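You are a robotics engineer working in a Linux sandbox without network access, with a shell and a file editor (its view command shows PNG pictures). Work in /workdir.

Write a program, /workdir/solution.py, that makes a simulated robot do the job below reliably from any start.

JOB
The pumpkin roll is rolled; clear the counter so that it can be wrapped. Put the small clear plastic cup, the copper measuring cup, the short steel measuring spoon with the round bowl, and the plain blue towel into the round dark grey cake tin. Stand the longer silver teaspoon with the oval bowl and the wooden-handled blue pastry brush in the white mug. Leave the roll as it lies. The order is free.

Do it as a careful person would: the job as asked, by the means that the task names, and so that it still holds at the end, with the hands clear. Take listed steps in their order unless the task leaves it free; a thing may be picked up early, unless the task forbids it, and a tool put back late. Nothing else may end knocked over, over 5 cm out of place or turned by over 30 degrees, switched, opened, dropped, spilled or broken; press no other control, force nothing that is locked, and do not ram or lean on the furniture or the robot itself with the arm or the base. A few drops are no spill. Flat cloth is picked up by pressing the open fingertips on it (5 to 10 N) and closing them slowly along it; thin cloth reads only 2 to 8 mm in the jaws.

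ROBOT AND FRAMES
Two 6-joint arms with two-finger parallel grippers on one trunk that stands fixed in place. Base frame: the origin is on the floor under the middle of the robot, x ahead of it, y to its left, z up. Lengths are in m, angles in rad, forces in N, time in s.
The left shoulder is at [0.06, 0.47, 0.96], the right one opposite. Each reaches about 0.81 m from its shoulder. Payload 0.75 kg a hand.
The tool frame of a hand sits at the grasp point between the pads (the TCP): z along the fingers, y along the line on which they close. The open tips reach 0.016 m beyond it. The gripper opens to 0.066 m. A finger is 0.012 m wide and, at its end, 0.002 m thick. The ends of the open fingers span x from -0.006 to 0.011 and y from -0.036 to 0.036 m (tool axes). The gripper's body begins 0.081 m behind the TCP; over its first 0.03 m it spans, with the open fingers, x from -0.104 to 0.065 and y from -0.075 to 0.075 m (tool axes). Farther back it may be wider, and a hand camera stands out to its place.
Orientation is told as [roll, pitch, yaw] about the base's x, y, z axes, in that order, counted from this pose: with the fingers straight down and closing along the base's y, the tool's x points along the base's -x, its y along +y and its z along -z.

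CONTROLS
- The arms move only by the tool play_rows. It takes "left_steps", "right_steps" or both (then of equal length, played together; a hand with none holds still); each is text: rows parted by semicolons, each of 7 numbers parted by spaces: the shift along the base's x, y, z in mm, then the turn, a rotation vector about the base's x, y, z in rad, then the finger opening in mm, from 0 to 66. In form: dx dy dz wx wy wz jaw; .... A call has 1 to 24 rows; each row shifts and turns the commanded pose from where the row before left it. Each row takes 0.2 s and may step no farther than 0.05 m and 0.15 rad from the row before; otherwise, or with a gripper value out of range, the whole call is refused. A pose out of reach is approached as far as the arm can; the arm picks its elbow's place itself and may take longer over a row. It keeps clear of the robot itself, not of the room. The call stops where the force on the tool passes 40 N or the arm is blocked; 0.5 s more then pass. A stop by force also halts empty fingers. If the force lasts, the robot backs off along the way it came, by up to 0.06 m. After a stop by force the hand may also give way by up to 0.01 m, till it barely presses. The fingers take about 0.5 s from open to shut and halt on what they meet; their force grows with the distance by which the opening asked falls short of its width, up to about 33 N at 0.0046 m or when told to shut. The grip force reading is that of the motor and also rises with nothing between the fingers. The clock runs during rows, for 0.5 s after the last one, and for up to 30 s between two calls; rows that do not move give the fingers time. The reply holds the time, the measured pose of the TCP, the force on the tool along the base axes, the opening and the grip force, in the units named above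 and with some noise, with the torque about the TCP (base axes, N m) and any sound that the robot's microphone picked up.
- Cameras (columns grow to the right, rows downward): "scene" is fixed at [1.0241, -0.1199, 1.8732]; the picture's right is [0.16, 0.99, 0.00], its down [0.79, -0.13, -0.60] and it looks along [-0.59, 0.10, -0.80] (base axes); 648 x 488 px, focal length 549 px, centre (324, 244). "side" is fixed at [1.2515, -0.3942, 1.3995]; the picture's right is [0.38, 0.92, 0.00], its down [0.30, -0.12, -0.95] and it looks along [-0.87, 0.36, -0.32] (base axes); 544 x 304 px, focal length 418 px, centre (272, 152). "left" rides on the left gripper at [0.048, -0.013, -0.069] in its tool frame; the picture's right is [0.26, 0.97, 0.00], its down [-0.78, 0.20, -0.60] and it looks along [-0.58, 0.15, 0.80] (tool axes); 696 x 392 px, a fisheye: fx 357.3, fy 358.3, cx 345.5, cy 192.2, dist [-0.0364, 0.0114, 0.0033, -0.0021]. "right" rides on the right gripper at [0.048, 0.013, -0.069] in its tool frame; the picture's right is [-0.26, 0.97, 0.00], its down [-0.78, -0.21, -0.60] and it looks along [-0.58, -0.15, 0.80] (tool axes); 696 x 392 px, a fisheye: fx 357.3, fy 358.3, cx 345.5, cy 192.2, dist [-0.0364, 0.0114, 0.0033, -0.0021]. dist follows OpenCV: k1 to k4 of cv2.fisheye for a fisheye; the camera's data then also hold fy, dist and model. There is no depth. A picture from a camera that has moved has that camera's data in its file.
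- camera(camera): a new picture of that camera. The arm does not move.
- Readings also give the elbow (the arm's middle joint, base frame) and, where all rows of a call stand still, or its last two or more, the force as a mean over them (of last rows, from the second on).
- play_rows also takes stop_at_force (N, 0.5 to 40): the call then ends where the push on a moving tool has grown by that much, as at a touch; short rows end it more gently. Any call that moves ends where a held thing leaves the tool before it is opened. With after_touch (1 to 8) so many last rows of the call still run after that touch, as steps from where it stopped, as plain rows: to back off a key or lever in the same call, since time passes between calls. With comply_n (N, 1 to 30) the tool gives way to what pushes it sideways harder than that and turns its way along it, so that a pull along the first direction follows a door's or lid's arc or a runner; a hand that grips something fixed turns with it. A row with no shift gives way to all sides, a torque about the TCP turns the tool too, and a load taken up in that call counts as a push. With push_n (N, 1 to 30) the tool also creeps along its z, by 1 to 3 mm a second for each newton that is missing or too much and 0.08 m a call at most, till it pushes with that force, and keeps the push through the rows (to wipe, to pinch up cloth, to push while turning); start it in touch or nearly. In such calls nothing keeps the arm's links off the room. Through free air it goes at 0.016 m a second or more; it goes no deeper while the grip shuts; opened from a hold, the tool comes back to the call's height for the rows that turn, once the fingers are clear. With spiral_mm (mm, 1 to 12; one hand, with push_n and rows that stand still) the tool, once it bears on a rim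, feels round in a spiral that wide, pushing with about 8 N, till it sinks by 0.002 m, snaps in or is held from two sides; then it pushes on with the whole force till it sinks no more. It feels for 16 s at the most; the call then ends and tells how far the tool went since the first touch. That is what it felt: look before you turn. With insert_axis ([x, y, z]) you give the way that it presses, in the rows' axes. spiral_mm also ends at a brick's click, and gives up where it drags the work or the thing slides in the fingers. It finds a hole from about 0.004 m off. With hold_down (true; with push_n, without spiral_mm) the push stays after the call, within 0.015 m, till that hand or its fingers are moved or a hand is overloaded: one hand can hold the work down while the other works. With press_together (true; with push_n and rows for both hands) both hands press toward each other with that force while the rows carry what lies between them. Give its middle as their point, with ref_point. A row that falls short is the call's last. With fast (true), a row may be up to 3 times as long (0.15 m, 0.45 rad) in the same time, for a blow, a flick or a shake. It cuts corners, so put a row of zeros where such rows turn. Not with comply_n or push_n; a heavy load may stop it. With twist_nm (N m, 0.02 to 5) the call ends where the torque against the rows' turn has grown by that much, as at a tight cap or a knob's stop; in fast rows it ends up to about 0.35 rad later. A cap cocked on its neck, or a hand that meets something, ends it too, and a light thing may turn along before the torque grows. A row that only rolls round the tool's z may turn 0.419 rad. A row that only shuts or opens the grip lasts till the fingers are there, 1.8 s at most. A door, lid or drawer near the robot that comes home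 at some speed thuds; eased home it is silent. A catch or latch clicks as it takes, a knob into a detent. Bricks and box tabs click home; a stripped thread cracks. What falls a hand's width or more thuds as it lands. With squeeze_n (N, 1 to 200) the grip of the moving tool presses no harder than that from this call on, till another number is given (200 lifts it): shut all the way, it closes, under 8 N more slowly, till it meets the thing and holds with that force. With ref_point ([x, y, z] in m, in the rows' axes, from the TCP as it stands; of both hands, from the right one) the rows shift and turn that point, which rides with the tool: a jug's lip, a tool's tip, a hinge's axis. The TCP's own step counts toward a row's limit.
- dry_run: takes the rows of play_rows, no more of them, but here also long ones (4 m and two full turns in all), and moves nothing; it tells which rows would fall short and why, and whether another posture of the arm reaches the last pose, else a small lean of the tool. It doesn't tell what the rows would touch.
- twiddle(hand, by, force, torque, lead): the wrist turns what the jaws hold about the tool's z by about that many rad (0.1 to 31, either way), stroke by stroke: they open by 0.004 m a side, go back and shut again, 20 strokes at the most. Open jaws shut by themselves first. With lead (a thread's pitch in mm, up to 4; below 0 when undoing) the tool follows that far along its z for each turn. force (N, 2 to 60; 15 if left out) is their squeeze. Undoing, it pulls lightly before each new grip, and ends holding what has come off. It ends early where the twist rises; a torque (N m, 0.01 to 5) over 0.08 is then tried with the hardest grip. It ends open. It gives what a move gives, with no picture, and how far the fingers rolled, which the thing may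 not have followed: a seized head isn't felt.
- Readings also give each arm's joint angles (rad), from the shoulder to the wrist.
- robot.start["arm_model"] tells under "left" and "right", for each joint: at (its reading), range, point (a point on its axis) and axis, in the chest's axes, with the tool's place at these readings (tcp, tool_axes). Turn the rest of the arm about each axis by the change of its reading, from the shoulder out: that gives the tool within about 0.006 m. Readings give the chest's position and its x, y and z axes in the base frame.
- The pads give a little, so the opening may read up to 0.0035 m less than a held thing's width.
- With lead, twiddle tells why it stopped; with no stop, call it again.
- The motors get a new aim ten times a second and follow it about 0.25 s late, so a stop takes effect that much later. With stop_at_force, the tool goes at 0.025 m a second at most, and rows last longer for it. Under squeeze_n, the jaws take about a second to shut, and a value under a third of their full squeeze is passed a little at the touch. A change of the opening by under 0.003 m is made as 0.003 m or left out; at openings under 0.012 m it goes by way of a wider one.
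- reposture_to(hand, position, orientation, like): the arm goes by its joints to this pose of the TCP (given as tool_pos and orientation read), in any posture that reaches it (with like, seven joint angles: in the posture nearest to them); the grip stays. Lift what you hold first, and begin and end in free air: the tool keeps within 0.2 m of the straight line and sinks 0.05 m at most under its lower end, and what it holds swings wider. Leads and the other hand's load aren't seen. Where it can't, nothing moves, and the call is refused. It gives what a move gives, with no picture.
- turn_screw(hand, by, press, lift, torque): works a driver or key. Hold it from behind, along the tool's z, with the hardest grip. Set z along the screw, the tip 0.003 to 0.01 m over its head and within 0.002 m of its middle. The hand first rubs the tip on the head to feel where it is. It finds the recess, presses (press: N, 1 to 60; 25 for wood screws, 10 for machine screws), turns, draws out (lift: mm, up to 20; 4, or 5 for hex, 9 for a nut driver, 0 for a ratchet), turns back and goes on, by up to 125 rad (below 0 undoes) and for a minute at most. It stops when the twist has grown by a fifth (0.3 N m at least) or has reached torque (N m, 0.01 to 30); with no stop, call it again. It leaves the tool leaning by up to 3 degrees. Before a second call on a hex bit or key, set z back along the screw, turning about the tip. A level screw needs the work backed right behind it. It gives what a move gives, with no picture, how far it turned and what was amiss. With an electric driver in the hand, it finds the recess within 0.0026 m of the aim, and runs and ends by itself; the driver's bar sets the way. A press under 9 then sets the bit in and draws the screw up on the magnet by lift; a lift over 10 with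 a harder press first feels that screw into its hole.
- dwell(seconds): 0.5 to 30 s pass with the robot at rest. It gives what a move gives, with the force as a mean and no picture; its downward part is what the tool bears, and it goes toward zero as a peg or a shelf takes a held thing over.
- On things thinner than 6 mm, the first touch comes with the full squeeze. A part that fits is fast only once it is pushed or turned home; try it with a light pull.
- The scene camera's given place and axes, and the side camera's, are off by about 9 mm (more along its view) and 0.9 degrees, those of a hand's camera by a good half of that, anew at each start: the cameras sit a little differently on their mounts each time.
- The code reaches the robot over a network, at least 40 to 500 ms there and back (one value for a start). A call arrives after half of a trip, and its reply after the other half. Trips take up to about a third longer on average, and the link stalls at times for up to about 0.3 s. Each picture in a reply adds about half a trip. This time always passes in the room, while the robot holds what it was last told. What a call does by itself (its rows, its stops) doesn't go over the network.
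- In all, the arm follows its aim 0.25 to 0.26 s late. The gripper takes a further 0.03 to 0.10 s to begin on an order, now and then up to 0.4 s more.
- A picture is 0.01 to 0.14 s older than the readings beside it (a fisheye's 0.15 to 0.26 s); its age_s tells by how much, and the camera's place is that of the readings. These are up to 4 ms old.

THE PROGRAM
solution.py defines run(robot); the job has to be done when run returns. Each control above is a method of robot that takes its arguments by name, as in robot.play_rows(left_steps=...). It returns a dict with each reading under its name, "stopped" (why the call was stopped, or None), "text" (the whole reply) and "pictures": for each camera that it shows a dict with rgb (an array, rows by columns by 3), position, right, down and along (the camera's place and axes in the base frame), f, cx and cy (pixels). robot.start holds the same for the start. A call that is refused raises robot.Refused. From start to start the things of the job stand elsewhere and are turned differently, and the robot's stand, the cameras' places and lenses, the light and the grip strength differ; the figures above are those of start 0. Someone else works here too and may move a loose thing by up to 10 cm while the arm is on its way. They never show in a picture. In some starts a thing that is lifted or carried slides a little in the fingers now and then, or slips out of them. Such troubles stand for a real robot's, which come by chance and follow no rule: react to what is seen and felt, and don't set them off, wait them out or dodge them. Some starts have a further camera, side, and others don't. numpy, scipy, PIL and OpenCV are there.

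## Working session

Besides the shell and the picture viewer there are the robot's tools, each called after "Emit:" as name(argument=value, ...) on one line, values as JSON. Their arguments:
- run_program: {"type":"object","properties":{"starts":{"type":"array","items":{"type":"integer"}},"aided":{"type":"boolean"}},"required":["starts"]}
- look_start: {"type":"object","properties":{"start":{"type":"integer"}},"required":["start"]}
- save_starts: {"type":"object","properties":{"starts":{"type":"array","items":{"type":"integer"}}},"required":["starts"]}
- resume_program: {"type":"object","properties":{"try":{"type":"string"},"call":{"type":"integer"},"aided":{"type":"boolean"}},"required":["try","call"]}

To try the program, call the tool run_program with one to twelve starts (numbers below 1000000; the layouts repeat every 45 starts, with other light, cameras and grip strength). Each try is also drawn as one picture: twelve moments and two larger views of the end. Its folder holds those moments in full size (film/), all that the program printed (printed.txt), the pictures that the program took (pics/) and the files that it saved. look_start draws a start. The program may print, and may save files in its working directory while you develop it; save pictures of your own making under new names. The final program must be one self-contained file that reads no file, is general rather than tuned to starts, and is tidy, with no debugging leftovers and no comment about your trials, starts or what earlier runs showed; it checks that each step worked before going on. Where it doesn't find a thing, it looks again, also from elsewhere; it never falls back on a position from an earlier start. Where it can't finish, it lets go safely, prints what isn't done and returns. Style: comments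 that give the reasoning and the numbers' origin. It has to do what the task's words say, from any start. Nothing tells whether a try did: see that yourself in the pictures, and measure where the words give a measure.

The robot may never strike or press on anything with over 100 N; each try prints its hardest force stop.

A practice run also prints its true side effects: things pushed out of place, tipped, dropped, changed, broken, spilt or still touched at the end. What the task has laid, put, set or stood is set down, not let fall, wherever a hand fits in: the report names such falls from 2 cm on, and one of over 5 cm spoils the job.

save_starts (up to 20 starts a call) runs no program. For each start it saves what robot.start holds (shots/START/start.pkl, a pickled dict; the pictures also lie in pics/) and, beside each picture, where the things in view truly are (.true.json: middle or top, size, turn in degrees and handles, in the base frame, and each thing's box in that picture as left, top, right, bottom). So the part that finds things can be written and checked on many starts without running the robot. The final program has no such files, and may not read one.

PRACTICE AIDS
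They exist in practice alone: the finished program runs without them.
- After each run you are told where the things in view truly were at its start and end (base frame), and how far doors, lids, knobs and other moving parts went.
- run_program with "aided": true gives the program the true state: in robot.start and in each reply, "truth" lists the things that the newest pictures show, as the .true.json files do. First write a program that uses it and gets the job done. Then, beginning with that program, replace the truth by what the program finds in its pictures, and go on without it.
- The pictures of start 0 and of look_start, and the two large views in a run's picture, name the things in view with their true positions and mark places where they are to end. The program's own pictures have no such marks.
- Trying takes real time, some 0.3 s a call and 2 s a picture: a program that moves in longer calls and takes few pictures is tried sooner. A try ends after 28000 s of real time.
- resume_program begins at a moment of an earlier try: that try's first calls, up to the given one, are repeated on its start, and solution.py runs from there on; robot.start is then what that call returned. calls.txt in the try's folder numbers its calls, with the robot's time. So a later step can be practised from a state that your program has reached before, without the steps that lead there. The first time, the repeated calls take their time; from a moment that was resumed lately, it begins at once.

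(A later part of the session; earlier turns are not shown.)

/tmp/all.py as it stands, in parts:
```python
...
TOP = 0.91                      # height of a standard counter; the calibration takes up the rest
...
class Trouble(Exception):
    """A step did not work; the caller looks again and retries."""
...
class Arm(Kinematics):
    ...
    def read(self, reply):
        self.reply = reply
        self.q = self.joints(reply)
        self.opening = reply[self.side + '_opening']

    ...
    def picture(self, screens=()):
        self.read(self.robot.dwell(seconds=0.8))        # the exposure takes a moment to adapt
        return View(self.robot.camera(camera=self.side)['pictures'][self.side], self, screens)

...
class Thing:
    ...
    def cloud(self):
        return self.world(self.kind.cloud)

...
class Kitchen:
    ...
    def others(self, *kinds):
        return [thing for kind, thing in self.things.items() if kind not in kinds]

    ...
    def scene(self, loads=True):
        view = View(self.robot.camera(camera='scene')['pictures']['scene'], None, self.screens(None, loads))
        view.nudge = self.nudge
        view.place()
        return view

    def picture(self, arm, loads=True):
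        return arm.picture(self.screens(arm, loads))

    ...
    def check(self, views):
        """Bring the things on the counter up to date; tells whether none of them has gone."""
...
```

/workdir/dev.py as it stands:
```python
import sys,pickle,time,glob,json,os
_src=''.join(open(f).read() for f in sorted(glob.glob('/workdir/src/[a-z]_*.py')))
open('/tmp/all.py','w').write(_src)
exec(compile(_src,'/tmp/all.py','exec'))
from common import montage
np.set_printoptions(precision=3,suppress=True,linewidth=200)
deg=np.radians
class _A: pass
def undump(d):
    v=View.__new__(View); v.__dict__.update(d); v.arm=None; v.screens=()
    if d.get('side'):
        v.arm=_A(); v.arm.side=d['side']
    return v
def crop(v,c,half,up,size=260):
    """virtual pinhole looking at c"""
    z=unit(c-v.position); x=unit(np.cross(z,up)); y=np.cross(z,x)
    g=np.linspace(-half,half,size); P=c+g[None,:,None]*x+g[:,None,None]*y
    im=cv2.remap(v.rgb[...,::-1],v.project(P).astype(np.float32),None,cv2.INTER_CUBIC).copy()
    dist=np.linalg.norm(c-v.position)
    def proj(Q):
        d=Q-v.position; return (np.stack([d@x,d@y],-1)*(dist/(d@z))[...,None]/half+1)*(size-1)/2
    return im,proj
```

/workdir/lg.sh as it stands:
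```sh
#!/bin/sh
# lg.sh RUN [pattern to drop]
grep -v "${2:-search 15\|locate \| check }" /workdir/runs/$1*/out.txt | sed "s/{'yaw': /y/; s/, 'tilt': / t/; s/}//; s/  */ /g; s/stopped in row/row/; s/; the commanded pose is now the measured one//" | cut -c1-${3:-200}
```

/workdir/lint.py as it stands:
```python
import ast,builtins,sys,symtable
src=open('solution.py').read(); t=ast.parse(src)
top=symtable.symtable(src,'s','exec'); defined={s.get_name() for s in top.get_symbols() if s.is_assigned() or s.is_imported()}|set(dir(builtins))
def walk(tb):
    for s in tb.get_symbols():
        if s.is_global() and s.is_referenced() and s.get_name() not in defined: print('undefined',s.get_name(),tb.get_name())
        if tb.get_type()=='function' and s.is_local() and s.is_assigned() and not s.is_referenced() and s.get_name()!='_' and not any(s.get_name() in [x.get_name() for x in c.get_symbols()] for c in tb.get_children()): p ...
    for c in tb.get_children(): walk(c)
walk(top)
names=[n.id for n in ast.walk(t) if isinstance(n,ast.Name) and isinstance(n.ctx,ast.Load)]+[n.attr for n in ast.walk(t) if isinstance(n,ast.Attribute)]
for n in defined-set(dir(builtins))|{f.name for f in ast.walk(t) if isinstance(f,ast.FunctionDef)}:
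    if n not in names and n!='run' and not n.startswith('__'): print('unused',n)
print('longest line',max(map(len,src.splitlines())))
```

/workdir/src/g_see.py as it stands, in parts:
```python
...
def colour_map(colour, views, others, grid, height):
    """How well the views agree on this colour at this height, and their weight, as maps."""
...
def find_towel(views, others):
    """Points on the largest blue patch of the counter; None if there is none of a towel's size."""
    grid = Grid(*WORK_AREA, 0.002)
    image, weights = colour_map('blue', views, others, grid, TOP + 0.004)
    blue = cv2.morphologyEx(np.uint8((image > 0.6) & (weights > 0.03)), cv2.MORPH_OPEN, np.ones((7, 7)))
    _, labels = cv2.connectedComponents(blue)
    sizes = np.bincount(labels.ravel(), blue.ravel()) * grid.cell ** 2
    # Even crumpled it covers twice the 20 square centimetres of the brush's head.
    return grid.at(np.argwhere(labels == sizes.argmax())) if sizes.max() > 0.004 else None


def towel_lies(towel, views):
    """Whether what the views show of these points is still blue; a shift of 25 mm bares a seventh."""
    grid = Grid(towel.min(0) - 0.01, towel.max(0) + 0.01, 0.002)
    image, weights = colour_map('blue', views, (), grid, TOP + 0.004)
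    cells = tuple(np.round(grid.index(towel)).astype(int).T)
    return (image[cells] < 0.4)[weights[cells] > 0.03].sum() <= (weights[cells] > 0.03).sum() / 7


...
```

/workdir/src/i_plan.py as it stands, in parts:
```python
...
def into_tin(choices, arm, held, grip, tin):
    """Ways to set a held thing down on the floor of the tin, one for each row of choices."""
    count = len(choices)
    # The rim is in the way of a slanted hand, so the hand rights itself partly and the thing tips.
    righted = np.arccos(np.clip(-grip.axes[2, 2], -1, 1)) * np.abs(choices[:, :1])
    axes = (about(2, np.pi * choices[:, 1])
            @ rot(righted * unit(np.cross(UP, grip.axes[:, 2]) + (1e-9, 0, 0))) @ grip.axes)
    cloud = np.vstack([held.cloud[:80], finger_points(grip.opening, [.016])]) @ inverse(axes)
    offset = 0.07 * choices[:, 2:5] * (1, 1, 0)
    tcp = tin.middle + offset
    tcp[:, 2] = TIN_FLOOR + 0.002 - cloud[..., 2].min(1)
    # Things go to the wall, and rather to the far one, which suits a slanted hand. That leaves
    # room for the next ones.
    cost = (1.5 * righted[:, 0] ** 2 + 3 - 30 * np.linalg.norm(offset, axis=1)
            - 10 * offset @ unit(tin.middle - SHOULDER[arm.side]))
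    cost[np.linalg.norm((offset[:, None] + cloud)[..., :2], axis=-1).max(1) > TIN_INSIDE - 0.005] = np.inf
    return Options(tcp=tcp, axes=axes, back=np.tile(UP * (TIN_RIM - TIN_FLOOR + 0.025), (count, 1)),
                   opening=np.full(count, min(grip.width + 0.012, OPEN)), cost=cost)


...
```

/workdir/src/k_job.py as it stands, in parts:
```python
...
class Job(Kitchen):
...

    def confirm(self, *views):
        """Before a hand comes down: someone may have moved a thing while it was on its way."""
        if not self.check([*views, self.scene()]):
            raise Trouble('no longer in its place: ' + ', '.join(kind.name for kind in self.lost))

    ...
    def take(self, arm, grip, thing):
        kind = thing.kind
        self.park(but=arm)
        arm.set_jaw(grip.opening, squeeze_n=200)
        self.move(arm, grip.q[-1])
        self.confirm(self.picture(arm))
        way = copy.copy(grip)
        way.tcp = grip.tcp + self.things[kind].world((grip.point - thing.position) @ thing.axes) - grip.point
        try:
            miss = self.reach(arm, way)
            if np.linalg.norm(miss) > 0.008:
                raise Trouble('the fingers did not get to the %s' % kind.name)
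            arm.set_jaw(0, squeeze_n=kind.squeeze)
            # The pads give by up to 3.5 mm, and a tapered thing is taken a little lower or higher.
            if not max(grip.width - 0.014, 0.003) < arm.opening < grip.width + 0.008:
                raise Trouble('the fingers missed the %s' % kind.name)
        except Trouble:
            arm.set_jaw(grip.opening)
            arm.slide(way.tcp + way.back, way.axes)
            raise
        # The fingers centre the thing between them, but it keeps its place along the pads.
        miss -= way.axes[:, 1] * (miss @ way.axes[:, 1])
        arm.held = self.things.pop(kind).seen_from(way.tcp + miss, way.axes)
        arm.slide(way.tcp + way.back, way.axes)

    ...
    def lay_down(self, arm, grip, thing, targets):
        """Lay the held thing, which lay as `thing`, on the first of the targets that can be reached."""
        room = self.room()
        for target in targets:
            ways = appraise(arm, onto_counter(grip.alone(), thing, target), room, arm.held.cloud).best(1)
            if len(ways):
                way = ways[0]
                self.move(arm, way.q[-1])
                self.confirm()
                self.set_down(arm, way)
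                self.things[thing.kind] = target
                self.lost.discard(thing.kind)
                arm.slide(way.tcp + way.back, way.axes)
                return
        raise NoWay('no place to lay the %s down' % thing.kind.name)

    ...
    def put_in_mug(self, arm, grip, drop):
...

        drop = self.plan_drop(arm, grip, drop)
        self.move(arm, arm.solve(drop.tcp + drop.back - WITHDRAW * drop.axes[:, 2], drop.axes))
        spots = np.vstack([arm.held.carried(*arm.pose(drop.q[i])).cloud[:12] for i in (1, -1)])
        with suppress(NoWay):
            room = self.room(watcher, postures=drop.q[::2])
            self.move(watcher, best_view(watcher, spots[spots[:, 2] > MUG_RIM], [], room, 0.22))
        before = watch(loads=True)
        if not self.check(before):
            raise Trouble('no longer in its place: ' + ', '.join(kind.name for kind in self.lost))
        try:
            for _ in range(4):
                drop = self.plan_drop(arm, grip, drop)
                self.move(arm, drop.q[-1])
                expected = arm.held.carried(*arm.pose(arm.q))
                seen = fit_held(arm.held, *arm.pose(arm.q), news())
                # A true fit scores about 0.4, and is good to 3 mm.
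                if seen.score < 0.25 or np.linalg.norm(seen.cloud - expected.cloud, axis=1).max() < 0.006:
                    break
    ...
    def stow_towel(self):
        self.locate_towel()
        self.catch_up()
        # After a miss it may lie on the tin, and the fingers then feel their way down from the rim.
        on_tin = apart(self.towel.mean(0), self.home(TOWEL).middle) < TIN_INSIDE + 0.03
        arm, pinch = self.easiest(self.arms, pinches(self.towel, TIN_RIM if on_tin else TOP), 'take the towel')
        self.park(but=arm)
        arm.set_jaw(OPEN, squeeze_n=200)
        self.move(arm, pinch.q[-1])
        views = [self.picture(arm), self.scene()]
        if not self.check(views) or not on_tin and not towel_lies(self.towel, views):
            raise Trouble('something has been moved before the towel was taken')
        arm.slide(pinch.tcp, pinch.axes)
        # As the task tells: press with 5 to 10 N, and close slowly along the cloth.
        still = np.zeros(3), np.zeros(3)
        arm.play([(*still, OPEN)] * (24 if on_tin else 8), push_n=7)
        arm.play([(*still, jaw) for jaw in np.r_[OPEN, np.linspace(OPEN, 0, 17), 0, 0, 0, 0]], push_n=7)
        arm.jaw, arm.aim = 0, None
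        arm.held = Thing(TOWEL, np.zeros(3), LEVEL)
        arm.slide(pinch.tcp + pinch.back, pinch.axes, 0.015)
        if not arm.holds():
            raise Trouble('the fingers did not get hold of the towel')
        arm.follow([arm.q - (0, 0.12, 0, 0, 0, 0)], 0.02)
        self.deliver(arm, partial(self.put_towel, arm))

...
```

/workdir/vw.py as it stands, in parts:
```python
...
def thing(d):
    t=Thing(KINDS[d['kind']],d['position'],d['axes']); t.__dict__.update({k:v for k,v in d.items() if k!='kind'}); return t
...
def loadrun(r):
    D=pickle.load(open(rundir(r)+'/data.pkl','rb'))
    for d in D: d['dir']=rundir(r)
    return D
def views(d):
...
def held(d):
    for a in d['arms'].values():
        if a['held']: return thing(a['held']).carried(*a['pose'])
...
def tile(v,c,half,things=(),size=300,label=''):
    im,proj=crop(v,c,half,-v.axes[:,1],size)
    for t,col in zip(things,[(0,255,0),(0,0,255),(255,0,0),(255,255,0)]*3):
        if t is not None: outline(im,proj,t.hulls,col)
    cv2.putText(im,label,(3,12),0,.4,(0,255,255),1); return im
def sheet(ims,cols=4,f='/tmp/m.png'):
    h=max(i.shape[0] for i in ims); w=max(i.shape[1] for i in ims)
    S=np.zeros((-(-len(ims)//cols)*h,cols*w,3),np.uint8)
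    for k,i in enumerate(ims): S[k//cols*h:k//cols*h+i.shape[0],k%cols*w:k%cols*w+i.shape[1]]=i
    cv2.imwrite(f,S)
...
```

View /tmp/m.png

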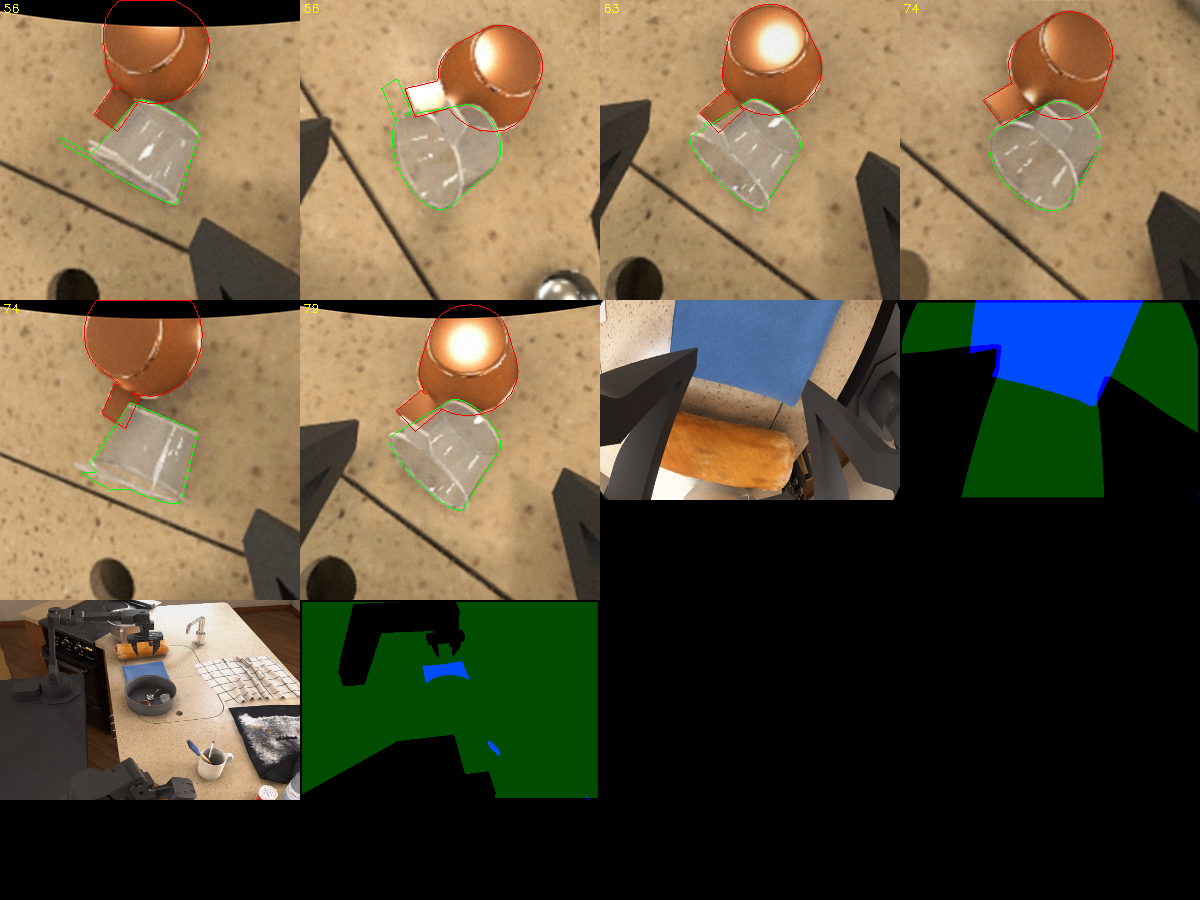

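```bash
cd /workdir && python - <<'EOF'
p='src/g_see.py'; s=open(p).read()
s=s.replace("def towel_lies(towel, views):","def towel_lies(towel, views, others):").replace("image, weights = colour_map('blue', views, (), grid, TOP + 0.004)\n    cells","image, weights = colour_map('blue', views, others, grid, TOP + 0.004)\n    cells")
open(p,'w').write(s)
p='src/k_job.py'; s=open(p).read()
s=s.replace('''    def confirm(self, *views):
        """Before a hand comes down: someone may have moved a thing while it was on its way."""
        if not self.check([*views, self.scene()]):''','''    def confirm(self, views):
        """Before a hand comes down: someone may have moved a thing while it was on its way."""
        if not self.check(views):''')
s=s.replace("self.confirm(self.picture(arm))","self.confirm([self.picture(arm), self.scene()])").replace("self.confirm()","self.confirm([self.scene()])")
s=s.replace('''        if not self.check(before):
            raise Trouble('no longer in its place: ' + ', '.join(kind.name for kind in self.lost))
''','''        self.confirm(before)
''')
s=s.replace('''        if not self.check(views) or not on_tin and not towel_lies(self.towel, views):
            raise Trouble('something has been moved before the towel was taken')
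''','''        self.confirm(views)
        if not (on_tin or towel_lies(self.towel, views, self.others())):
            raise Trouble('no longer in its place: towel')
''')
open(p,'w').write(s)
p='src/i_plan.py'; s=open(p).read()
s=s.replace('''    # Things go to the wall, and rather to the far one, which suits a slanted hand. That leaves
    # room for the next ones.
    cost = (1.5 * righted[:, 0] ** 2 + 3 - 30 * np.linalg.norm(offset, axis=1)
''','''    level = held.cloud[:80] @ grip.axes[2]
    sinking = cloud[:, :80, 2].mean(1) - cloud[..., 2].min(1) - (level.mean() - level.min())
    # Things go to the wall, and rather to the far one, which suits a slanted hand. That leaves
    # room for the next ones.
    cost = ((sinking / 0.008) ** 2 + righted[:, 0] ** 2 + 3 - 30 * np.linalg.norm(offset, axis=1)
''')
open(p,'w').write(s)
EOF
./build.sh; python lint.py | grep -v "unused local"; export OMP_NUM_THREADS=1; (TH=10 python t_plan.py cks 0 2 7 10 > /tmp/a.txt &  TH=10 python t_plan.py cks 13 15 19 22 > /tmp/b.txt; wait); sort -n /tmp/a.txt /tmp/b.txt
```

```text
2123 solution.py
longest line 285
 0 | c 6.6 l t24 b0.50 | k 5.2 l t43 b0.75 | s 4.6 l t6 b0.62 4s
 2 | c 12.6 l t33 b0.43 REL 11.8 | k 8.3 l t51 b0.60 | s 7.9 l t24 b0.50 11s
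 7 | c 6.1 l t21 b0.54 | k 4.8 l t34 b0.61 | s 4.3 l t4 b0.63 3s
10 | c 9.0 l t42 b0.59 | k 9.1 l t51 b0.52 | s 8.3 l t23 b0.49 2s
13 | c 10.4 l t33 b0.65 REL 11.7 | k 6.6 l t48 b0.63 | s 6.2 l t14 b0.53 10s
15 | c 21.2 l t54 b0.80 REL 6.6 r t39 b0.60>l t17 b0.74 | k 8.1 l t54 b0.51 | s inf  REL 8.2 r t32 b0.75>l t33 b0.69 19s
19 | c 11.2 l t50 b0.70 REL 5.8 r t32 b0.55>l t31 b0.70 | k 8.4 l t52 b0.45 | s 11.5 l t19 b0.36 REL 7.0 r t35 b0.72>l t27 b0.66 17s
22 | c 10.6 l t46 b0.42 REL 15.0 | k 15.3 l t56 b0.44 REL inf | s inf  REL inf 7s
```

Emit:
run_program(starts=[10,15,19,29], aided=true)

```text
start 10: the program ran to its end; ended at 622 s after 308 calls; force stops 0; side effects: none; picture: runs/018_start10/film.png
truly, at the start (base frame, m): small clear cup middle [0.645, 0.117, 0.936], turned 132.0 degrees; cake tin middle [0.555, 0.3, 0.947], turned 90.0 degrees; copper measuring cup middle [0.668, 0.079, 0.925], turned 78.0 degrees; steel measuring spoon middle [0.55, 0.134, 0.917], turned 90.0 degrees; plain tea towel middle [0.569, 0.51, 0.912], its own corners [[0.671, 0.429, 0.91], [0.672, 0.435, 0.912], [0.664, 0.433, 0.914], [0.662, 0.431, 0.916]], 26% lying open; teaspoon middle [0.456, 0.112, 0.917], turned -81.0 degrees; mug middle [0.646, -0.129, 0.957], turned -153.0 degrees; pastry brush middle [0.48, 0.01, 0.916], turned 180.0 degrees; dial middle [0.61, -0.31, 0.958], turned to 0.0 degrees (shut 0.0, open 355.0); kitchen timer middle [0.61, -0.31, 0.927], turned 100.0 degrees; stand mixer speed dial middle [0.675, -0.667, 1.198], turned to 0.0 degrees (shut 0.0, open 120.0)
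truly, at the end (base frame, m): small clear cup middle [0.61, 0.27, 0.933], turned -137.0 degrees; cake tin middle [0.555, 0.3, 0.947], turned 90.0 degrees; copper measuring cup middle [0.566, 0.351, 0.929], turned -162.0 degrees; steel measuring spoon middle [0.529, 0.266, 0.917], turned 111.0 degrees; plain tea towel middle [0.569, 0.294, 0.946], its own corners [[0.555, 0.332, 0.915], [0.556, 0.32, 0.915], [0.52, 0.318, 0.915], [0.503, 0.305, 0.915]], 12% lying open; teaspoon middle [0.64, -0.122, 0.979], turned 8.0 degrees; mug middle [0.646, -0.129, 0.957], turned -153.0 degrees; pastry brush middle [0.636, -0.135, 1.004], turned -158.0 degrees; dial middle [0.61, -0.31, 0.958], turned to 0.0 degrees (shut 0.0, open 355.0); kitchen timer middle [0.61, -0.31, 0.927], turned 100.0 degrees; pumpkin roll middle [0.58, 0.681, 0.945]
truly, parts that move: dial turns from 0 (shut) to 355 (open) degrees: 0 at the start, 0 to 0 on the way, 0 at the end; stand mixer speed dial turns from 0 (shut) to 120 (open) degrees: 0 at the start, 0 to 0 on the way, 0 at the end; kitchen scale tare button slides from 0 (shut) to 2 (open) mm: -0 at the start, -0 to -0 on the way, -0 at the end; tap lever turns from 0 (shut) to 55 (open) degrees: 0 at the start, 0 to 0 on the way, 0 at the end
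the fingers did not get to the clear cup
the measuring spoon is not seen in the cake tin
the teaspoon has slipped out
the right arm stopped: stopped in row 7 (right hand): the held thing left the tool; the commanded pose is now the measured one
The counter is cleared.

start 15: the program ran to its end; ended at 1210 s after 517 calls; force stops 0; side effects: none; picture: runs/018_start15/film.png
truly, at the start (base frame, m): small clear cup middle [0.545, -0.033, 0.936], turned 132.0 degrees; cake tin middle [0.455, 0.15, 0.947], turned 90.0 degrees; copper measuring cup middle [0.568, -0.071, 0.925], turned 78.0 degrees; steel measuring spoon middle [0.45, -0.016, 0.917], turned 90.0 degrees; plain tea towel middle [0.469, 0.36, 0.912], its own corners [[0.571, 0.279, 0.91], [0.572, 0.285, 0.912], [0.564, 0.283, 0.914], [0.562, 0.281, 0.916]], 26% lying open; teaspoon middle [0.35, -0.07, 0.917], turned -180.0 degrees; mug middle [0.566, -0.212, 0.957], turned -152.0 degrees; pastry brush middle [0.38, -0.14, 0.916], turned 180.0 degrees; pumpkin roll middle [0.48, 0.531, 0.945]; steel handled bowl middle [0.428, 0.7, 0.984], turned -110.0 degrees; right sink cover middle [0.57, 0.453, 0.903], turned 90.0 degrees; dial middle [0.51, -0.46, 0.958], turned to 0.0 degrees (shut 0.0, open 355.0); kitchen timer middle [0.51, -0.46, 0.927], turned 100.0 degrees
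truly, at the end (base frame, m): small clear cup middle [0.494, 0.091, 0.931], turned 85.0 degrees; cake tin middle [0.454, 0.153, 0.947], turned 90.0 degrees; copper measuring cup middle [0.419, 0.122, 0.929], turned -9.0 degrees; steel measuring spoon middle [0.533, -0.338, 0.917], turned -3.0 degrees; plain tea towel middle [0.469, 0.36, 0.912], its own corners [[0.571, 0.279, 0.91], [0.572, 0.285, 0.912], [0.564, 0.283, 0.914], [0.562, 0.281, 0.916]], 26% lying open; teaspoon middle [0.462, 0.208, 0.958], turned -116.0 degrees; mug middle [0.566, -0.212, 0.957], turned -152.0 degrees; pastry brush middle [0.38, -0.14, 0.916], turned 180.0 degrees; pumpkin roll middle [0.48, 0.531, 0.945]; dial middle [0.51, -0.46, 0.958], turned to 0.0 degrees (shut 0.0, open 355.0); kitchen timer middle [0.51, -0.46, 0.927], turned 100.0 degrees; left sink cover middle [0.569, 0.157, 0.903], turned 90.0 degrees; right sink cover middle [0.57, 0.453, 0.903], turned 90.0 degrees; pill vial cap middle [0.7, -0.4, 0.984], turned 90.0 degrees; red pill vial middle [0.7, -0.4, 0.949], turned 90.0 degrees; steel handled bowl middle [0.449, 0.745, 0.984], turned -135.0 degrees
truly, parts that move: dial turns from 0 (shut) to 355 (open) degrees: 0 at the start, 0 to 0 on the way, 0 at the end; kitchen scale tare button slides from 0 (shut) to 2 (open) mm: -0 at the start, -0 to -0 on the way, -0 at the end; oven dial turns from 0 (shut) to 240 (open) degrees: -0 at the start, -0 to -0 on the way, -0 at the end; front ring knob turns from 0 (shut) to 240 (open) degrees: -0 at the start, -0 to -0 on the way, -0 at the end
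the measuring spoon was not found
the fingers did not get to the clear cup
the left arm stopped: stopped in row 7 (left hand): the held thing left the tool; the commanded pose is now the measured one
the measuring spoon was not found
no longer in its place: teaspoon
the teaspoon was not found
too many pictures

start 19: the program ran to its end; ended at 959 s after 462 calls; force stops 0; side effects: none; picture: runs/018_start19/film.png
truly, at the start (base frame, m): small clear cup middle [0.545, -0.033, 0.936], turned 132.0 degrees; cake tin middle [0.455, 0.15, 0.947], turned 90.0 degrees; copper measuring cup middle [0.568, -0.071, 0.925], turned 78.0 degrees; steel measuring spoon middle [0.45, -0.016, 0.917], turned 90.0 degrees; plain tea towel middle [0.469, 0.36, 0.912], its own corners [[0.571, 0.279, 0.91], [0.572, 0.285, 0.912], [0.564, 0.283, 0.914], [0.562, 0.281, 0.916]], 26% lying open; teaspoon middle [0.34, -0.039, 0.917], turned -134.0 degrees; mug middle [0.538, -0.265, 0.957], turned -65.0 degrees; pastry brush middle [0.513, -0.149, 0.916], turned 179.0 degrees; pumpkin roll middle [0.48, 0.531, 0.945]; steel handled bowl middle [0.428, 0.7, 0.984], turned -110.0 degrees; right sink cover middle [0.57, 0.453, 0.903], turned 90.0 degrees; dial middle [0.51, -0.46, 0.958], turned to 0.0 degrees (shut 0.0, open 355.0); kitchen timer middle [0.51, -0.46, 0.927], turned 100.0 degrees
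truly, at the end (base frame, m): small clear cup middle [0.51, 0.109, 0.937], turned 155.0 degrees; cake tin middle [0.455, 0.15, 0.947], turned 90.0 degrees; copper measuring cup middle [0.476, 0.188, 0.929], turned -165.0 degrees; steel measuring spoon middle [0.419, 0.125, 0.917], turned 95.0 degrees; plain tea towel middle [0.45, 0.144, 0.943], its own corners [[0.436, 0.213, 0.915], [0.432, 0.198, 0.915], [0.429, 0.199, 0.915], [0.416, 0.19, 0.915]], 12% lying open; teaspoon middle [0.538, -0.243, 0.975], turned -121.0 degrees; mug middle [0.538, -0.265, 0.957], turned -65.0 degrees; pastry brush middle [0.519, -0.273, 1.009], turned -87.0 degrees; pumpkin roll middle [0.48, 0.531, 0.945]; dial middle [0.51, -0.46, 0.958], turned to 0.0 degrees (shut 0.0, open 355.0); kitchen timer middle [0.51, -0.46, 0.927], turned 100.0 degrees; steel handled bowl middle [0.428, 0.7, 0.984], turned -110.0 degrees; right sink cover middle [0.57, 0.453, 0.903], turned 90.0 degrees; kitchen scale middle [0.59, -0.61, 0.919], turned 90.0 degrees; pill vial cap middle [0.7, -0.4, 0.984], turned 90.0 degrees
truly, parts that move: dial turns from 0 (shut) to 355 (open) degrees: 0 at the start, 0 to 0 on the way, 0 at the end; kitchen scale tare button slides from 0 (shut) to 2 (open) mm: -0 at the start, -0 to -0 on the way, -0 at the end; tap lever turns from 0 (shut) to 55 (open) degrees: 0 at the start, 0 to 0 on the way, 0 at the end
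no longer in its place: clear cup
no longer in its place: measuring spoon, clear cup
the measuring spoon is not seen in the cake tin
no way into the mug with this grip
no way into the mug with this grip
no way into the mug with this grip
the right arm stopped: stopped in row 7 (right hand): the held thing left the tool; the commanded pose is now the measured one
no way into the mug with this grip
no way into the mug with this grip
no way into the mug with this grip
The counter is cleared.

start 29: the program ran to its end; ended at 585 s after 301 calls; force stops 0; side effects: none; picture: runs/018_start29/film.png
truly, at the start (base frame, m): small clear cup middle [0.595, 0.017, 0.936], turned 132.0 degrees; cake tin middle [0.505, 0.2, 0.947], turned 90.0 degrees; copper measuring cup middle [0.618, -0.021, 0.925], turned 78.0 degrees; steel measuring spoon middle [0.5, 0.034, 0.917], turned 90.0 degrees; plain tea towel middle [0.519, 0.41, 0.912], its own corners [[0.621, 0.329, 0.91], [0.622, 0.335, 0.912], [0.614, 0.333, 0.914], [0.612, 0.331, 0.916]], 26% lying open; teaspoon middle [0.4, -0.02, 0.917], turned -180.0 degrees; mug middle [0.625, -0.228, 0.957], turned -169.0 degrees; pastry brush middle [0.43, -0.09, 0.916], turned 180.0 degrees; pumpkin roll middle [0.53, 0.581, 0.945]; steel handled bowl middle [0.478, 0.75, 0.984], turned -110.0 degrees; right sink cover middle [0.62, 0.503, 0.903], turned 90.0 degrees
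truly, at the end (base frame, m): small clear cup middle [0.567, 0.176, 0.936], turned 165.0 degrees; cake tin middle [0.504, 0.202, 0.947], turned 89.0 degrees; copper measuring cup middle [0.483, 0.152, 0.929], turned 6.0 degrees; steel measuring spoon middle [0.521, 0.254, 0.921], turned 169.0 degrees; plain tea towel middle [0.501, 0.199, 0.935], its own corners [[0.579, 0.223, 0.914], [0.588, 0.238, 0.926], [0.588, 0.231, 0.93], [0.589, 0.225, 0.93]], 12% lying open; teaspoon middle [0.645, -0.214, 0.975], turned -129.0 degrees; mug middle [0.625, -0.228, 0.957], turned -169.0 degrees; pastry brush middle [0.598, -0.261, 1.024], turned -149.0 degrees; dial middle [0.56, -0.41, 0.958], turned to 0.0 degrees (shut 0.0, open 355.0); pumpkin roll middle [0.53, 0.581, 0.945]; kitchen timer middle [0.56, -0.41, 0.927], turned 100.0 degrees; right sink cover middle [0.62, 0.503, 0.903], turned 90.0 degrees; steel handled bowl middle [0.478, 0.75, 0.984], turned -110.0 degrees
truly, parts that move: dial turns from 0 (shut) to 355 (open) degrees: 0 at the start, 0 to 0 on the way, 0 at the end; kitchen scale tare button slides from 0 (shut) to 2 (open) mm: -0 at the start, -0 to -0 on the way, -0 at the end; stand mixer speed dial turns from 0 (shut) to 120 (open) degrees: 0 at the start, 0 to 0 on the way, 0 at the end; tap lever turns from 0 (shut) to 55 (open) degrees: 0 at the start, 0 to 0 on the way, 0 at the end
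the fingers did not get to the clear cup
The counter is cleared.
```

```bash
cd /workdir && ./lg.sh 018_start15 ' check \|reach miss\|lifted' 175 | head -75
```

```text
[ 50 104s] calibrate True 15 9s
[ 50 104s] search 15 cake tin [460. 148. 947.5] yaw 0 rest 0 sc 0.49 seen 2.06 ['0.13', '0.09'] TRUE@50 [455. 150. 947.] y90.0 t0 1s
[ 50 104s] search 15 mug [ 585.5 -206. 957.5] yaw 207 rest 0 sc 0.53 seen 2.83 ['0.09', '0.08'] TRUE@50 [ 566. -212. 957.] y-152.0 t0 3s
[ 50 104s] search 15 pastry brush [ 304.5 -140. 915.5] yaw 0 rest 0 sc 0.37 seen 1.55 ['0.18', '0.16'] TRUE@50 [ 380. -140. 916.] y180.0 t0 3s
[ 50 104s] search 15 copper cup [569. -81.5 925. ] yaw 77 rest 0 sc 0.55 seen 3.07 ['0.22', '0.20'] TRUE@50 [568. -71. 925.] y78.0 t180 2s
[ 50 104s] search 15 teaspoon [452. -41.5 914.5] yaw 86 rest 0 sc 0.32 seen 2.03 ['0.32', '0.31'] TRUE@50 [350. -70. 917.] y-180.0 t0 3s
[ 50 104s] search 15 measuring spoon [ 791. -175. 917.] yaw 96 rest 1 sc 0.30 seen 1.80 ['0.29', '0.28'] TRUE@50 [450. -16. 917.] y90.0 t0 2s
[ 50 104s] search 15 clear cup [548.5 -33.5 929.7] yaw 263 rest 5 sc 0.49 seen 2.46 ['0.43', '0.31'] TRUE@50 [545. -33. 936.] y132.0 t79 5s
[ 50 104s] === stow clear cup
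[ 50 104s] locate clear cup
[ 57 145s] search 3 clear cup [546. -30.5 929.6] yaw 272 rest 6 sc 0.26 seen 2.08 ['0.18', '0.16'] TRUE@57 [545. -33. 936.] y132.0 t79 2s
[ 59 152s] search 1 clear cup [544.5 -32.5 929.7] yaw 269 rest 5 sc 0.30 seen 0.47 ['0.15', '0.14'] TRUE@59 [545. -33. 936.] y132.0 t79 1s
[ 66 165s] search 3 clear cup [546. -30.5 929.6] yaw 275 rest 6 sc 0.30 seen 2.12 ['0.17', '0.15'] TRUE@66 [545. -33. 936.] y132.0 t79 2s
[ 66 165s] locate pastry brush
[ 68 172s] search 1 pastry brush [ 304.5 -141.5 915.5] yaw 0 rest 0 sc 0.43 seen 0.41 ['0.17', '0.13'] TRUE@68 [ 380. -140. 916.] y180.0 t0 1s
[ 75 186s] search 3 pastry brush [ 308. -142. 915.5] yaw 0 rest 0 sc 0.55 seen 2.06 [] TRUE@75 [ 380. -140. 916.] y180.0 t0 1s
[ 75 186s] locate teaspoon
[ 77 192s] search 1 teaspoon [302.5 -74.5 915.5] yaw 2 rest 1 sc 0.26 seen 0.41 ['0.24', '0.16'] TRUE@77 [350. -70. 917.] y-180.0 t0 1s
[ 84 205s] search 3 teaspoon [450.5 -39. 914.5] yaw 84 rest 0 sc 0.32 seen 1.81 ['0.13', '0.13'] TRUE@84 [350. -70. 917.] y-180.0 t0 1s
[ 84 205s] locate measuring spoon
[ 86 212s] search 1 measuring spoon [307.5 -76. 917. ] yaw 8 rest 0 sc 0.17 seen 0.40 ['0.17', '0.16'] TRUE@86 [450. -16. 917.] y90.0 t0 1s
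[ 94 234s] search 3 measuring spoon [ 785. -179.5 917. ] yaw 98 rest 0 sc 0.23 seen 1.63 ['0.22', '0.22'] TRUE@94 [450. -16. 917.] y90.0 t0 1s
[101 248s] search 3 measuring spoon [300.5 -69. 917. ] yaw -1 rest 1 sc 0.26 seen 2.18 ['0.17', '0.16'] TRUE@101 [450. -16. 917.] y90.0 t0 1s
[109 266s] search 3 measuring spoon [501.5 680. 917. ] yaw 8 rest 0 sc 0.31 seen 0.19 ['0.11', '0.10'] TRUE@109 [450. -16. 917.] y90.0 t0 1s
[134 329s] search 7 measuring spoon [ 792.5 -385.5 917. ] yaw 244 rest 0 sc 0.29 seen 0.53 ['0.26', '0.25'] TRUE@134 [450. -16. 917.] y90.0 t0 2s
[142 351s] search 3 measuring spoon [ 880.5 -178.5 917. ] yaw 246 rest 0 sc 0.24 seen 0.61 ['0.22', '0.21'] TRUE@142 [450. -16. 917.] y90.0 t0 1s
[149 365s] search 3 measuring spoon [304. -74. 917.] yaw 0 rest 0 sc 0.28 seen 2.18 ['0.20', '0.07'] TRUE@149 [450. -16. 917.] y90.0 t0 1s
[156 378s] search 3 measuring spoon [ 875. -493. 917.] yaw 226 rest 0 sc 0.23 seen 0.57 ['0.23', '0.22'] TRUE@156 [450. -16. 917.] y90.0 t0 1s
[156 378s] PRINT the measuring spoon was not found
[156 378s] direct 7.5 ('left', 'tilt 44 cost 5.0 open 66', 'x 0.000', 'drop', 'tilt 16 cost 2.5 open 61') 1s
[167 406s] PRINT the fingers did not get to the clear cup
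[167 406s] === stow clear cup
[167 406s] locate clear cup
[174 416s] search 3 clear cup [547. -33.5 929.7] yaw 263 rest 5 sc 0.56 seen 1.80 ['0.20', '0.08'] TRUE@174 [545. -33. 936.] y132.0 t79 1s
[174 416s] direct 11.8 ('left', 'tilt 45 cost 9.3 open 66', 'x 0.000', 'drop', 'tilt 15 cost 2.4 open 62') 2s
[176 426s] relay 5.8 ('right', 'tilt 36 cost 2.5 open 65', 'clear cup [352.9 -14.7 929.7] yaw -39 rest 5') 9s
[184 450s] shut opening 42.2 grip 7.3
[189 461s] let go at opening 42.2
[191 465s] === stow clear cup
[191 465s] locate clear cup
[198 476s] search 3 clear cup [346.9 -19.7 929.7] yaw 323 rest 5 sc 0.44 seen 2.11 ['0.22', '0.13'] TRUE@198 [346. -19. 937.] y159.0 t79 1s
[198 476s] direct 2.0 ('left', 'tilt 19 cost 0.5 open 64', 'x 0.000', 'drop', 'tilt 18 cost 1.5 open 56') 1s
[207 500s] shut opening 40.6 grip 8.0
[208 503s] drop tilt 19 cost 1.6 open 56 [503.6 135.2 935.2] lean 10 end -1
[212 512s] let go at opening 40.6
[219 523s] search 2 clear cup [500. 129.5 933.7] yaw 343 rest 5 sc 0.50 seen 1.25 ['0.11'] TRUE@219 [499. 129. 940.] y112.0 t79 1s
[219 523s] === stow copper cup
[219 523s] locate copper cup
[226 534s] search 3 copper cup [569. -81.5 925. ] yaw 77 rest 0 sc 0.64 seen 2.22 [] TRUE@226 [568. -71. 925.] y78.0 t180 0s
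[226 534s] direct 9.9 ('left', 'tilt 55 cost 5.0 open 66', 'x 0.000', 'drop', 'tilt 31 cost 4.8 open 66') 1s
[235 554s] shut opening 55.0 grip 11.8
[236 557s] drop tilt 33 cost 4.3 open 66 [410.9 122.4 943.6] lean 74 end -1
[240 567s] let go at opening 54.7
[247 578s] search 2 copper cup [419. 120. 936.4] yaw 70 rest 4 sc 0.28 seen 1.25 [] TRUE@247 [418. 122. 929.] y-9.0 t180 0s
[247 578s] === stow measuring spoon
[247 578s] locate measuring spoon
[249 582s] search 1 measuring spoon [307.5 -75. 917. ] yaw 6 rest 0 sc 0.17 seen 0.40 ['0.16', '0.13'] TRUE@249 [450. -16. 917.] y90.0 t0 1s
[256 594s] search 3 measuring spoon [307. -69.5 917. ] yaw 1 rest 0 sc 0.24 seen 2.18 ['0.15', '0.14'] TRUE@256 [450. -16. 917.] y90.0 t0 2s
[282 659s] search 7 measuring spoon [ 794.5 -385.5 917. ] yaw 243 rest 0 sc 0.29 seen 0.53 ['0.28', '0.26'] TRUE@282 [450. -16. 917.] y90.0 t0 2s
[289 673s] search 3 measuring spoon [ 789. -174. 917.] yaw 98 rest 1 sc 0.26 seen 1.61 ['0.23', '0.22'] TRUE@289 [450. -16. 917.] y90.0 t0 1s
[297 692s] search 3 measuring spoon [ 826. -239.5 917. ] yaw 201 rest 1 sc 0.20 seen 1.31 ['0.20', '0.19'] TRUE@297 [450. -16. 917.] y90.0 t0 1s
[304 706s] search 3 measuring spoon [306. -74. 917.] yaw 0 rest 0 sc 0.28 seen 2.10 ['0.21', '0.05'] TRUE@304 [450. -16. 917.] y90.0 t0 1s
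[304 706s] direct 7.1 ('left', 'tilt 44 cost 2.2 open 28', 'x 0.050', 'drop', 'tilt 31 cost 4.9 open 20') 1s
[314 732s] shut opening 5.8 grip 29.9
[315 734s] drop tilt 32 cost 3.7 open 20 [470.2 218.9 933.8] lean 78 end 1
[319 745s] STOPPED row 7 (left hand): the held thing left the tool time: 745.1 left_tool_pos: [0.4678, 0.2202, 0.9334] left_orientation: [0.037, -0.572, 1.232] left_force: [-1
[319 745s] PRINT the left arm stopped: row 7 (left hand): the held thing left the tool
[319 745s] let go at opening 0.0
[320 747s] let go at opening 65.3
[321 748s] === stow measuring spoon
[321 748s] locate measuring spoon
[324 755s] search 1 measuring spoon [455. 11. 917.] yaw 272 rest 1 sc 0.15 seen 0.20 ['0.13', '0.12'] TRUE@324 [450. -16. 917.] y90.0 t0 1s
[331 768s] search 3 measuring spoon [551.6 285.8 917. ] yaw 200 rest 0 sc 0.09 seen 0.73 [] TRUE@331 [450. -16. 917.] y90.0 t0 0s
[331 768s] search 3 measuring spoon [500.5 70. 921. ] yaw 63 rest 1 sc 0.20 seen 0.95 ['0.16', '0.11'] TRUE@331 [450. -16. 917.] y90.0 t0 1s
[357 833s] search 7 measuring spoon [ 795.5 -385.5 917. ] yaw 243 rest 0 sc 0.29 seen 0.53 ['0.26', '0.25'] TRUE@357 [450. -16. 917.] y90.0 t0 2s
```

```bash
cd /workdir && for r in 017_start2 018_start10 018_start15 018_start19 018_start29; do echo $r; ./lg.sh $r ' check \|search\|locate' 150 | sed -n '/=== stow clear/,/=== stow copper/p' | grep "direct\|relay\|reach miss\|PRINT\|shut"; done; python vw.py 018_start15 clear .06 57 66 174; cp /tmp/m.png /tmp/m1.png; python - <<'EOF'
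from vw import *
D=loadrun('018_start15'); ims=[]
for d in D:
    if d['n'] in(57,174):
        T={k:thing(t) for k,t in d['things'].items()}
        for v in views(d)[:2]: ims.append(tile(v,np.array([.547,-.033,.93]),.06,[],290,'%d'%d['n']))
    if d['n'] in(101,149):
        for v in views(d)[:2]: ims.append(tile(v,np.array([.35,-.07,.91]),.1,[],290,'%d'%d['n']))
sheet(ims)
EOF
```

```text
017_start2
[ 56 133s] direct 10.1 ('left', 'tilt 46 cost 8.0 open 66', 'x 0.000', 'drop', 'tilt 15 cost 2.1 open 62') 1s
[ 58 140s] relay 10.4 ('left', 'tilt 43 cost 7.2 open 66', 'clear cup [454.2 144.2 929.7] yaw -11 rest 5') 8s
[ 65 161s] reach miss [-1.4 -2.9 8.5] turn [-0.2 -0.7 -0.2] F [-17.2 7.1 6.4]
[ 67 164s] PRINT the fingers did not get to the clear cup
[ 74 173s] direct 8.2 ('left', 'tilt 43 cost 6.2 open 66', 'x 0.000', 'drop', 'tilt 18 cost 2.0 open 62') 0s
[ 81 185s] reach miss [-0.5 -1. 5.2] turn [-0.1 -0.3 0. ] F [-16.9 7.4 3.8]
[ 82 187s] shut opening 48.5 grip 6.8
[ 87 196s] reach miss [ 0.9 1.8 -2.3] turn [-0. 0.1 0.1] F [3.9 0.2 6.8]
018_start10
[ 57 132s] direct 11.1 ('left', 'tilt 46 cost 8.8 open 66', 'x 0.000', 'drop', 'tilt 19 cost 2.3 open 62') 1s
[ 59 140s] relay 13.5 ('left', 'tilt 41 cost 8.2 open 66', 'clear cup [501.6 -43.3 929.7] yaw -94 rest 5') 6s
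[ 66 158s] reach miss [-1.6 -4. 7.8] turn [-0.5 -0.3 -0.1] F [-20.5 8. 5.7]
[ 68 161s] PRINT the fingers did not get to the clear cup
[ 75 169s] direct 8.3 ('left', 'tilt 44 cost 6.8 open 66', 'x 0.000', 'drop', 'tilt 34 cost 1.5 open 65') 1s
[ 83 186s] reach miss [-1.1 -1.1 -1.8] turn [-0.1 0.2 0. ] F [ 3.1 -2.6 4.9]
[ 84 188s] shut opening 47.5 grip 6.5
[ 89 198s] reach miss [-0.7 -1.4 -0.6] turn [-0.3 -0.1 -0.2] F [-0.9 0. 4. ]
018_start15
[156 378s] PRINT the measuring spoon was not found
[156 378s] direct 7.5 ('left', 'tilt 44 cost 5.0 open 66', 'x 0.000', 'drop', 'tilt 16 cost 2.5 open 61') 1s
[165 403s] reach miss [ 1.4 -2.2 10.6] turn [-0.7 -1.2 -0.2] F [-3.5 3.1 7.4]
[167 406s] PRINT the fingers did not get to the clear cup
[174 416s] direct 11.8 ('left', 'tilt 45 cost 9.3 open 66', 'x 0.000', 'drop', 'tilt 15 cost 2.4 open 62') 2s
[176 426s] relay 5.8 ('right', 'tilt 36 cost 2.5 open 65', 'clear cup [352.9 -14.7 929.7] yaw -39 rest 5') 9s
[183 448s] reach miss [-0.3 -1. -0.4] turn [-0.1 0.1 0. ] F [-23.1 -16.5 -1.8]
[184 450s] shut opening 42.2 grip 7.3
[189 461s] reach miss [-0.7 -0.5 -1.3] turn [-0.3 0.1 -0. ] F [-7. -7.7 2.4]
[198 476s] direct 2.0 ('left', 'tilt 19 cost 0.5 open 64', 'x 0.000', 'drop', 'tilt 18 cost 1.5 open 56') 1s
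[206 498s] reach miss [-1.4 0.5 -4.1] turn [ 0.4 0.4 -0.1] F [ 0.2 -2.6 5.2]
[207 500s] shut opening 40.6 grip 8.0
[212 512s] reach miss [-1.7 -0. -1.1] turn [ 0.1 0.3 -0.1] F [ 3.5 -2.6 5.3]
018_start19
[ 57 135s] direct 11.1 ('left', 'tilt 46 cost 8.8 open 66', 'x -0.000', 'drop', 'tilt 18 cost 2.3 open 62') 2s
[ 59 143s] relay 5.8 ('right', 'tilt 36 cost 2.4 open 66', 'clear cup [334.4 63. 929.8] yaw -135 rest 2') 8s
[ 64 158s] PRINT no longer in its place: clear cup
[ 73 176s] direct 14.4 ('left', 'tilt 46 cost 12.9 open 66', 'x 0.000', 'drop', 'tilt 29 cost 1.6 open 65') 1s
[ 75 184s] relay 5.3 ('right', 'tilt 29 cost 2.6 open 64', 'clear cup [362.7 -87.4 929.7] yaw -35 rest 5') 7s
[ 80 197s] PRINT no longer in its place: measuring spoon, clear cup
[148 341s] direct 8.8 ('left', 'tilt 38 cost 7.4 open 66', 'x -0.000', 'drop', 'tilt 31 cost 1.4 open 65') 2s
[156 362s] reach miss [ 0.4 -2.2 1.5] turn [-0.3 -0.2 -0.3] F [-10.1 10.5 1.8]
[157 364s] shut opening 47.9 grip 7.3
[162 374s] reach miss [-0.7 1.3 -2.3] turn [-0.1 -0. 0.1] F [ 5.2 -2.7 6.6]
018_start29
[ 67 146s] direct 11.1 ('left', 'tilt 46 cost 8.9 open 66', 'x 0.000', 'drop', 'tilt 17 cost 2.2 open 62') 1s
[ 69 152s] relay 11.9 ('right', 'tilt 54 cost 8.3 open 64', 'clear cup [405.5 36. 929.7] yaw -156 rest 5') 9s
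[ 76 172s] reach miss [-1.1 -2.4 8.5] turn [-0.4 -0.6 -0.2] F [-18.3 12. 3.9]
[ 78 175s] PRINT the fingers did not get to the clear cup
[ 85 182s] direct 10.1 ('left', 'tilt 44 cost 8.7 open 66', 'x 0.000', 'drop', 'tilt 33 cost 1.5 open 65') 1s
[ 87 189s] relay 10.7 ('left', 'tilt 44 cost 7.1 open 66', 'clear cup [403.6 40.1 929.7] yaw -34 rest 5') 6s
[ 94 206s] reach miss [0.9 0.8 5.5] turn [-0.3 -0.2 -0. ] F [ 1.2 -2.6 5.9]
[ 95 209s] shut opening 49.1 grip 7.6
[100 218s] reach miss [-0.3 -0.7 -0. ] turn [ 0.2 -0.2 0. ] F [ 3. -1.1 6.7]
```

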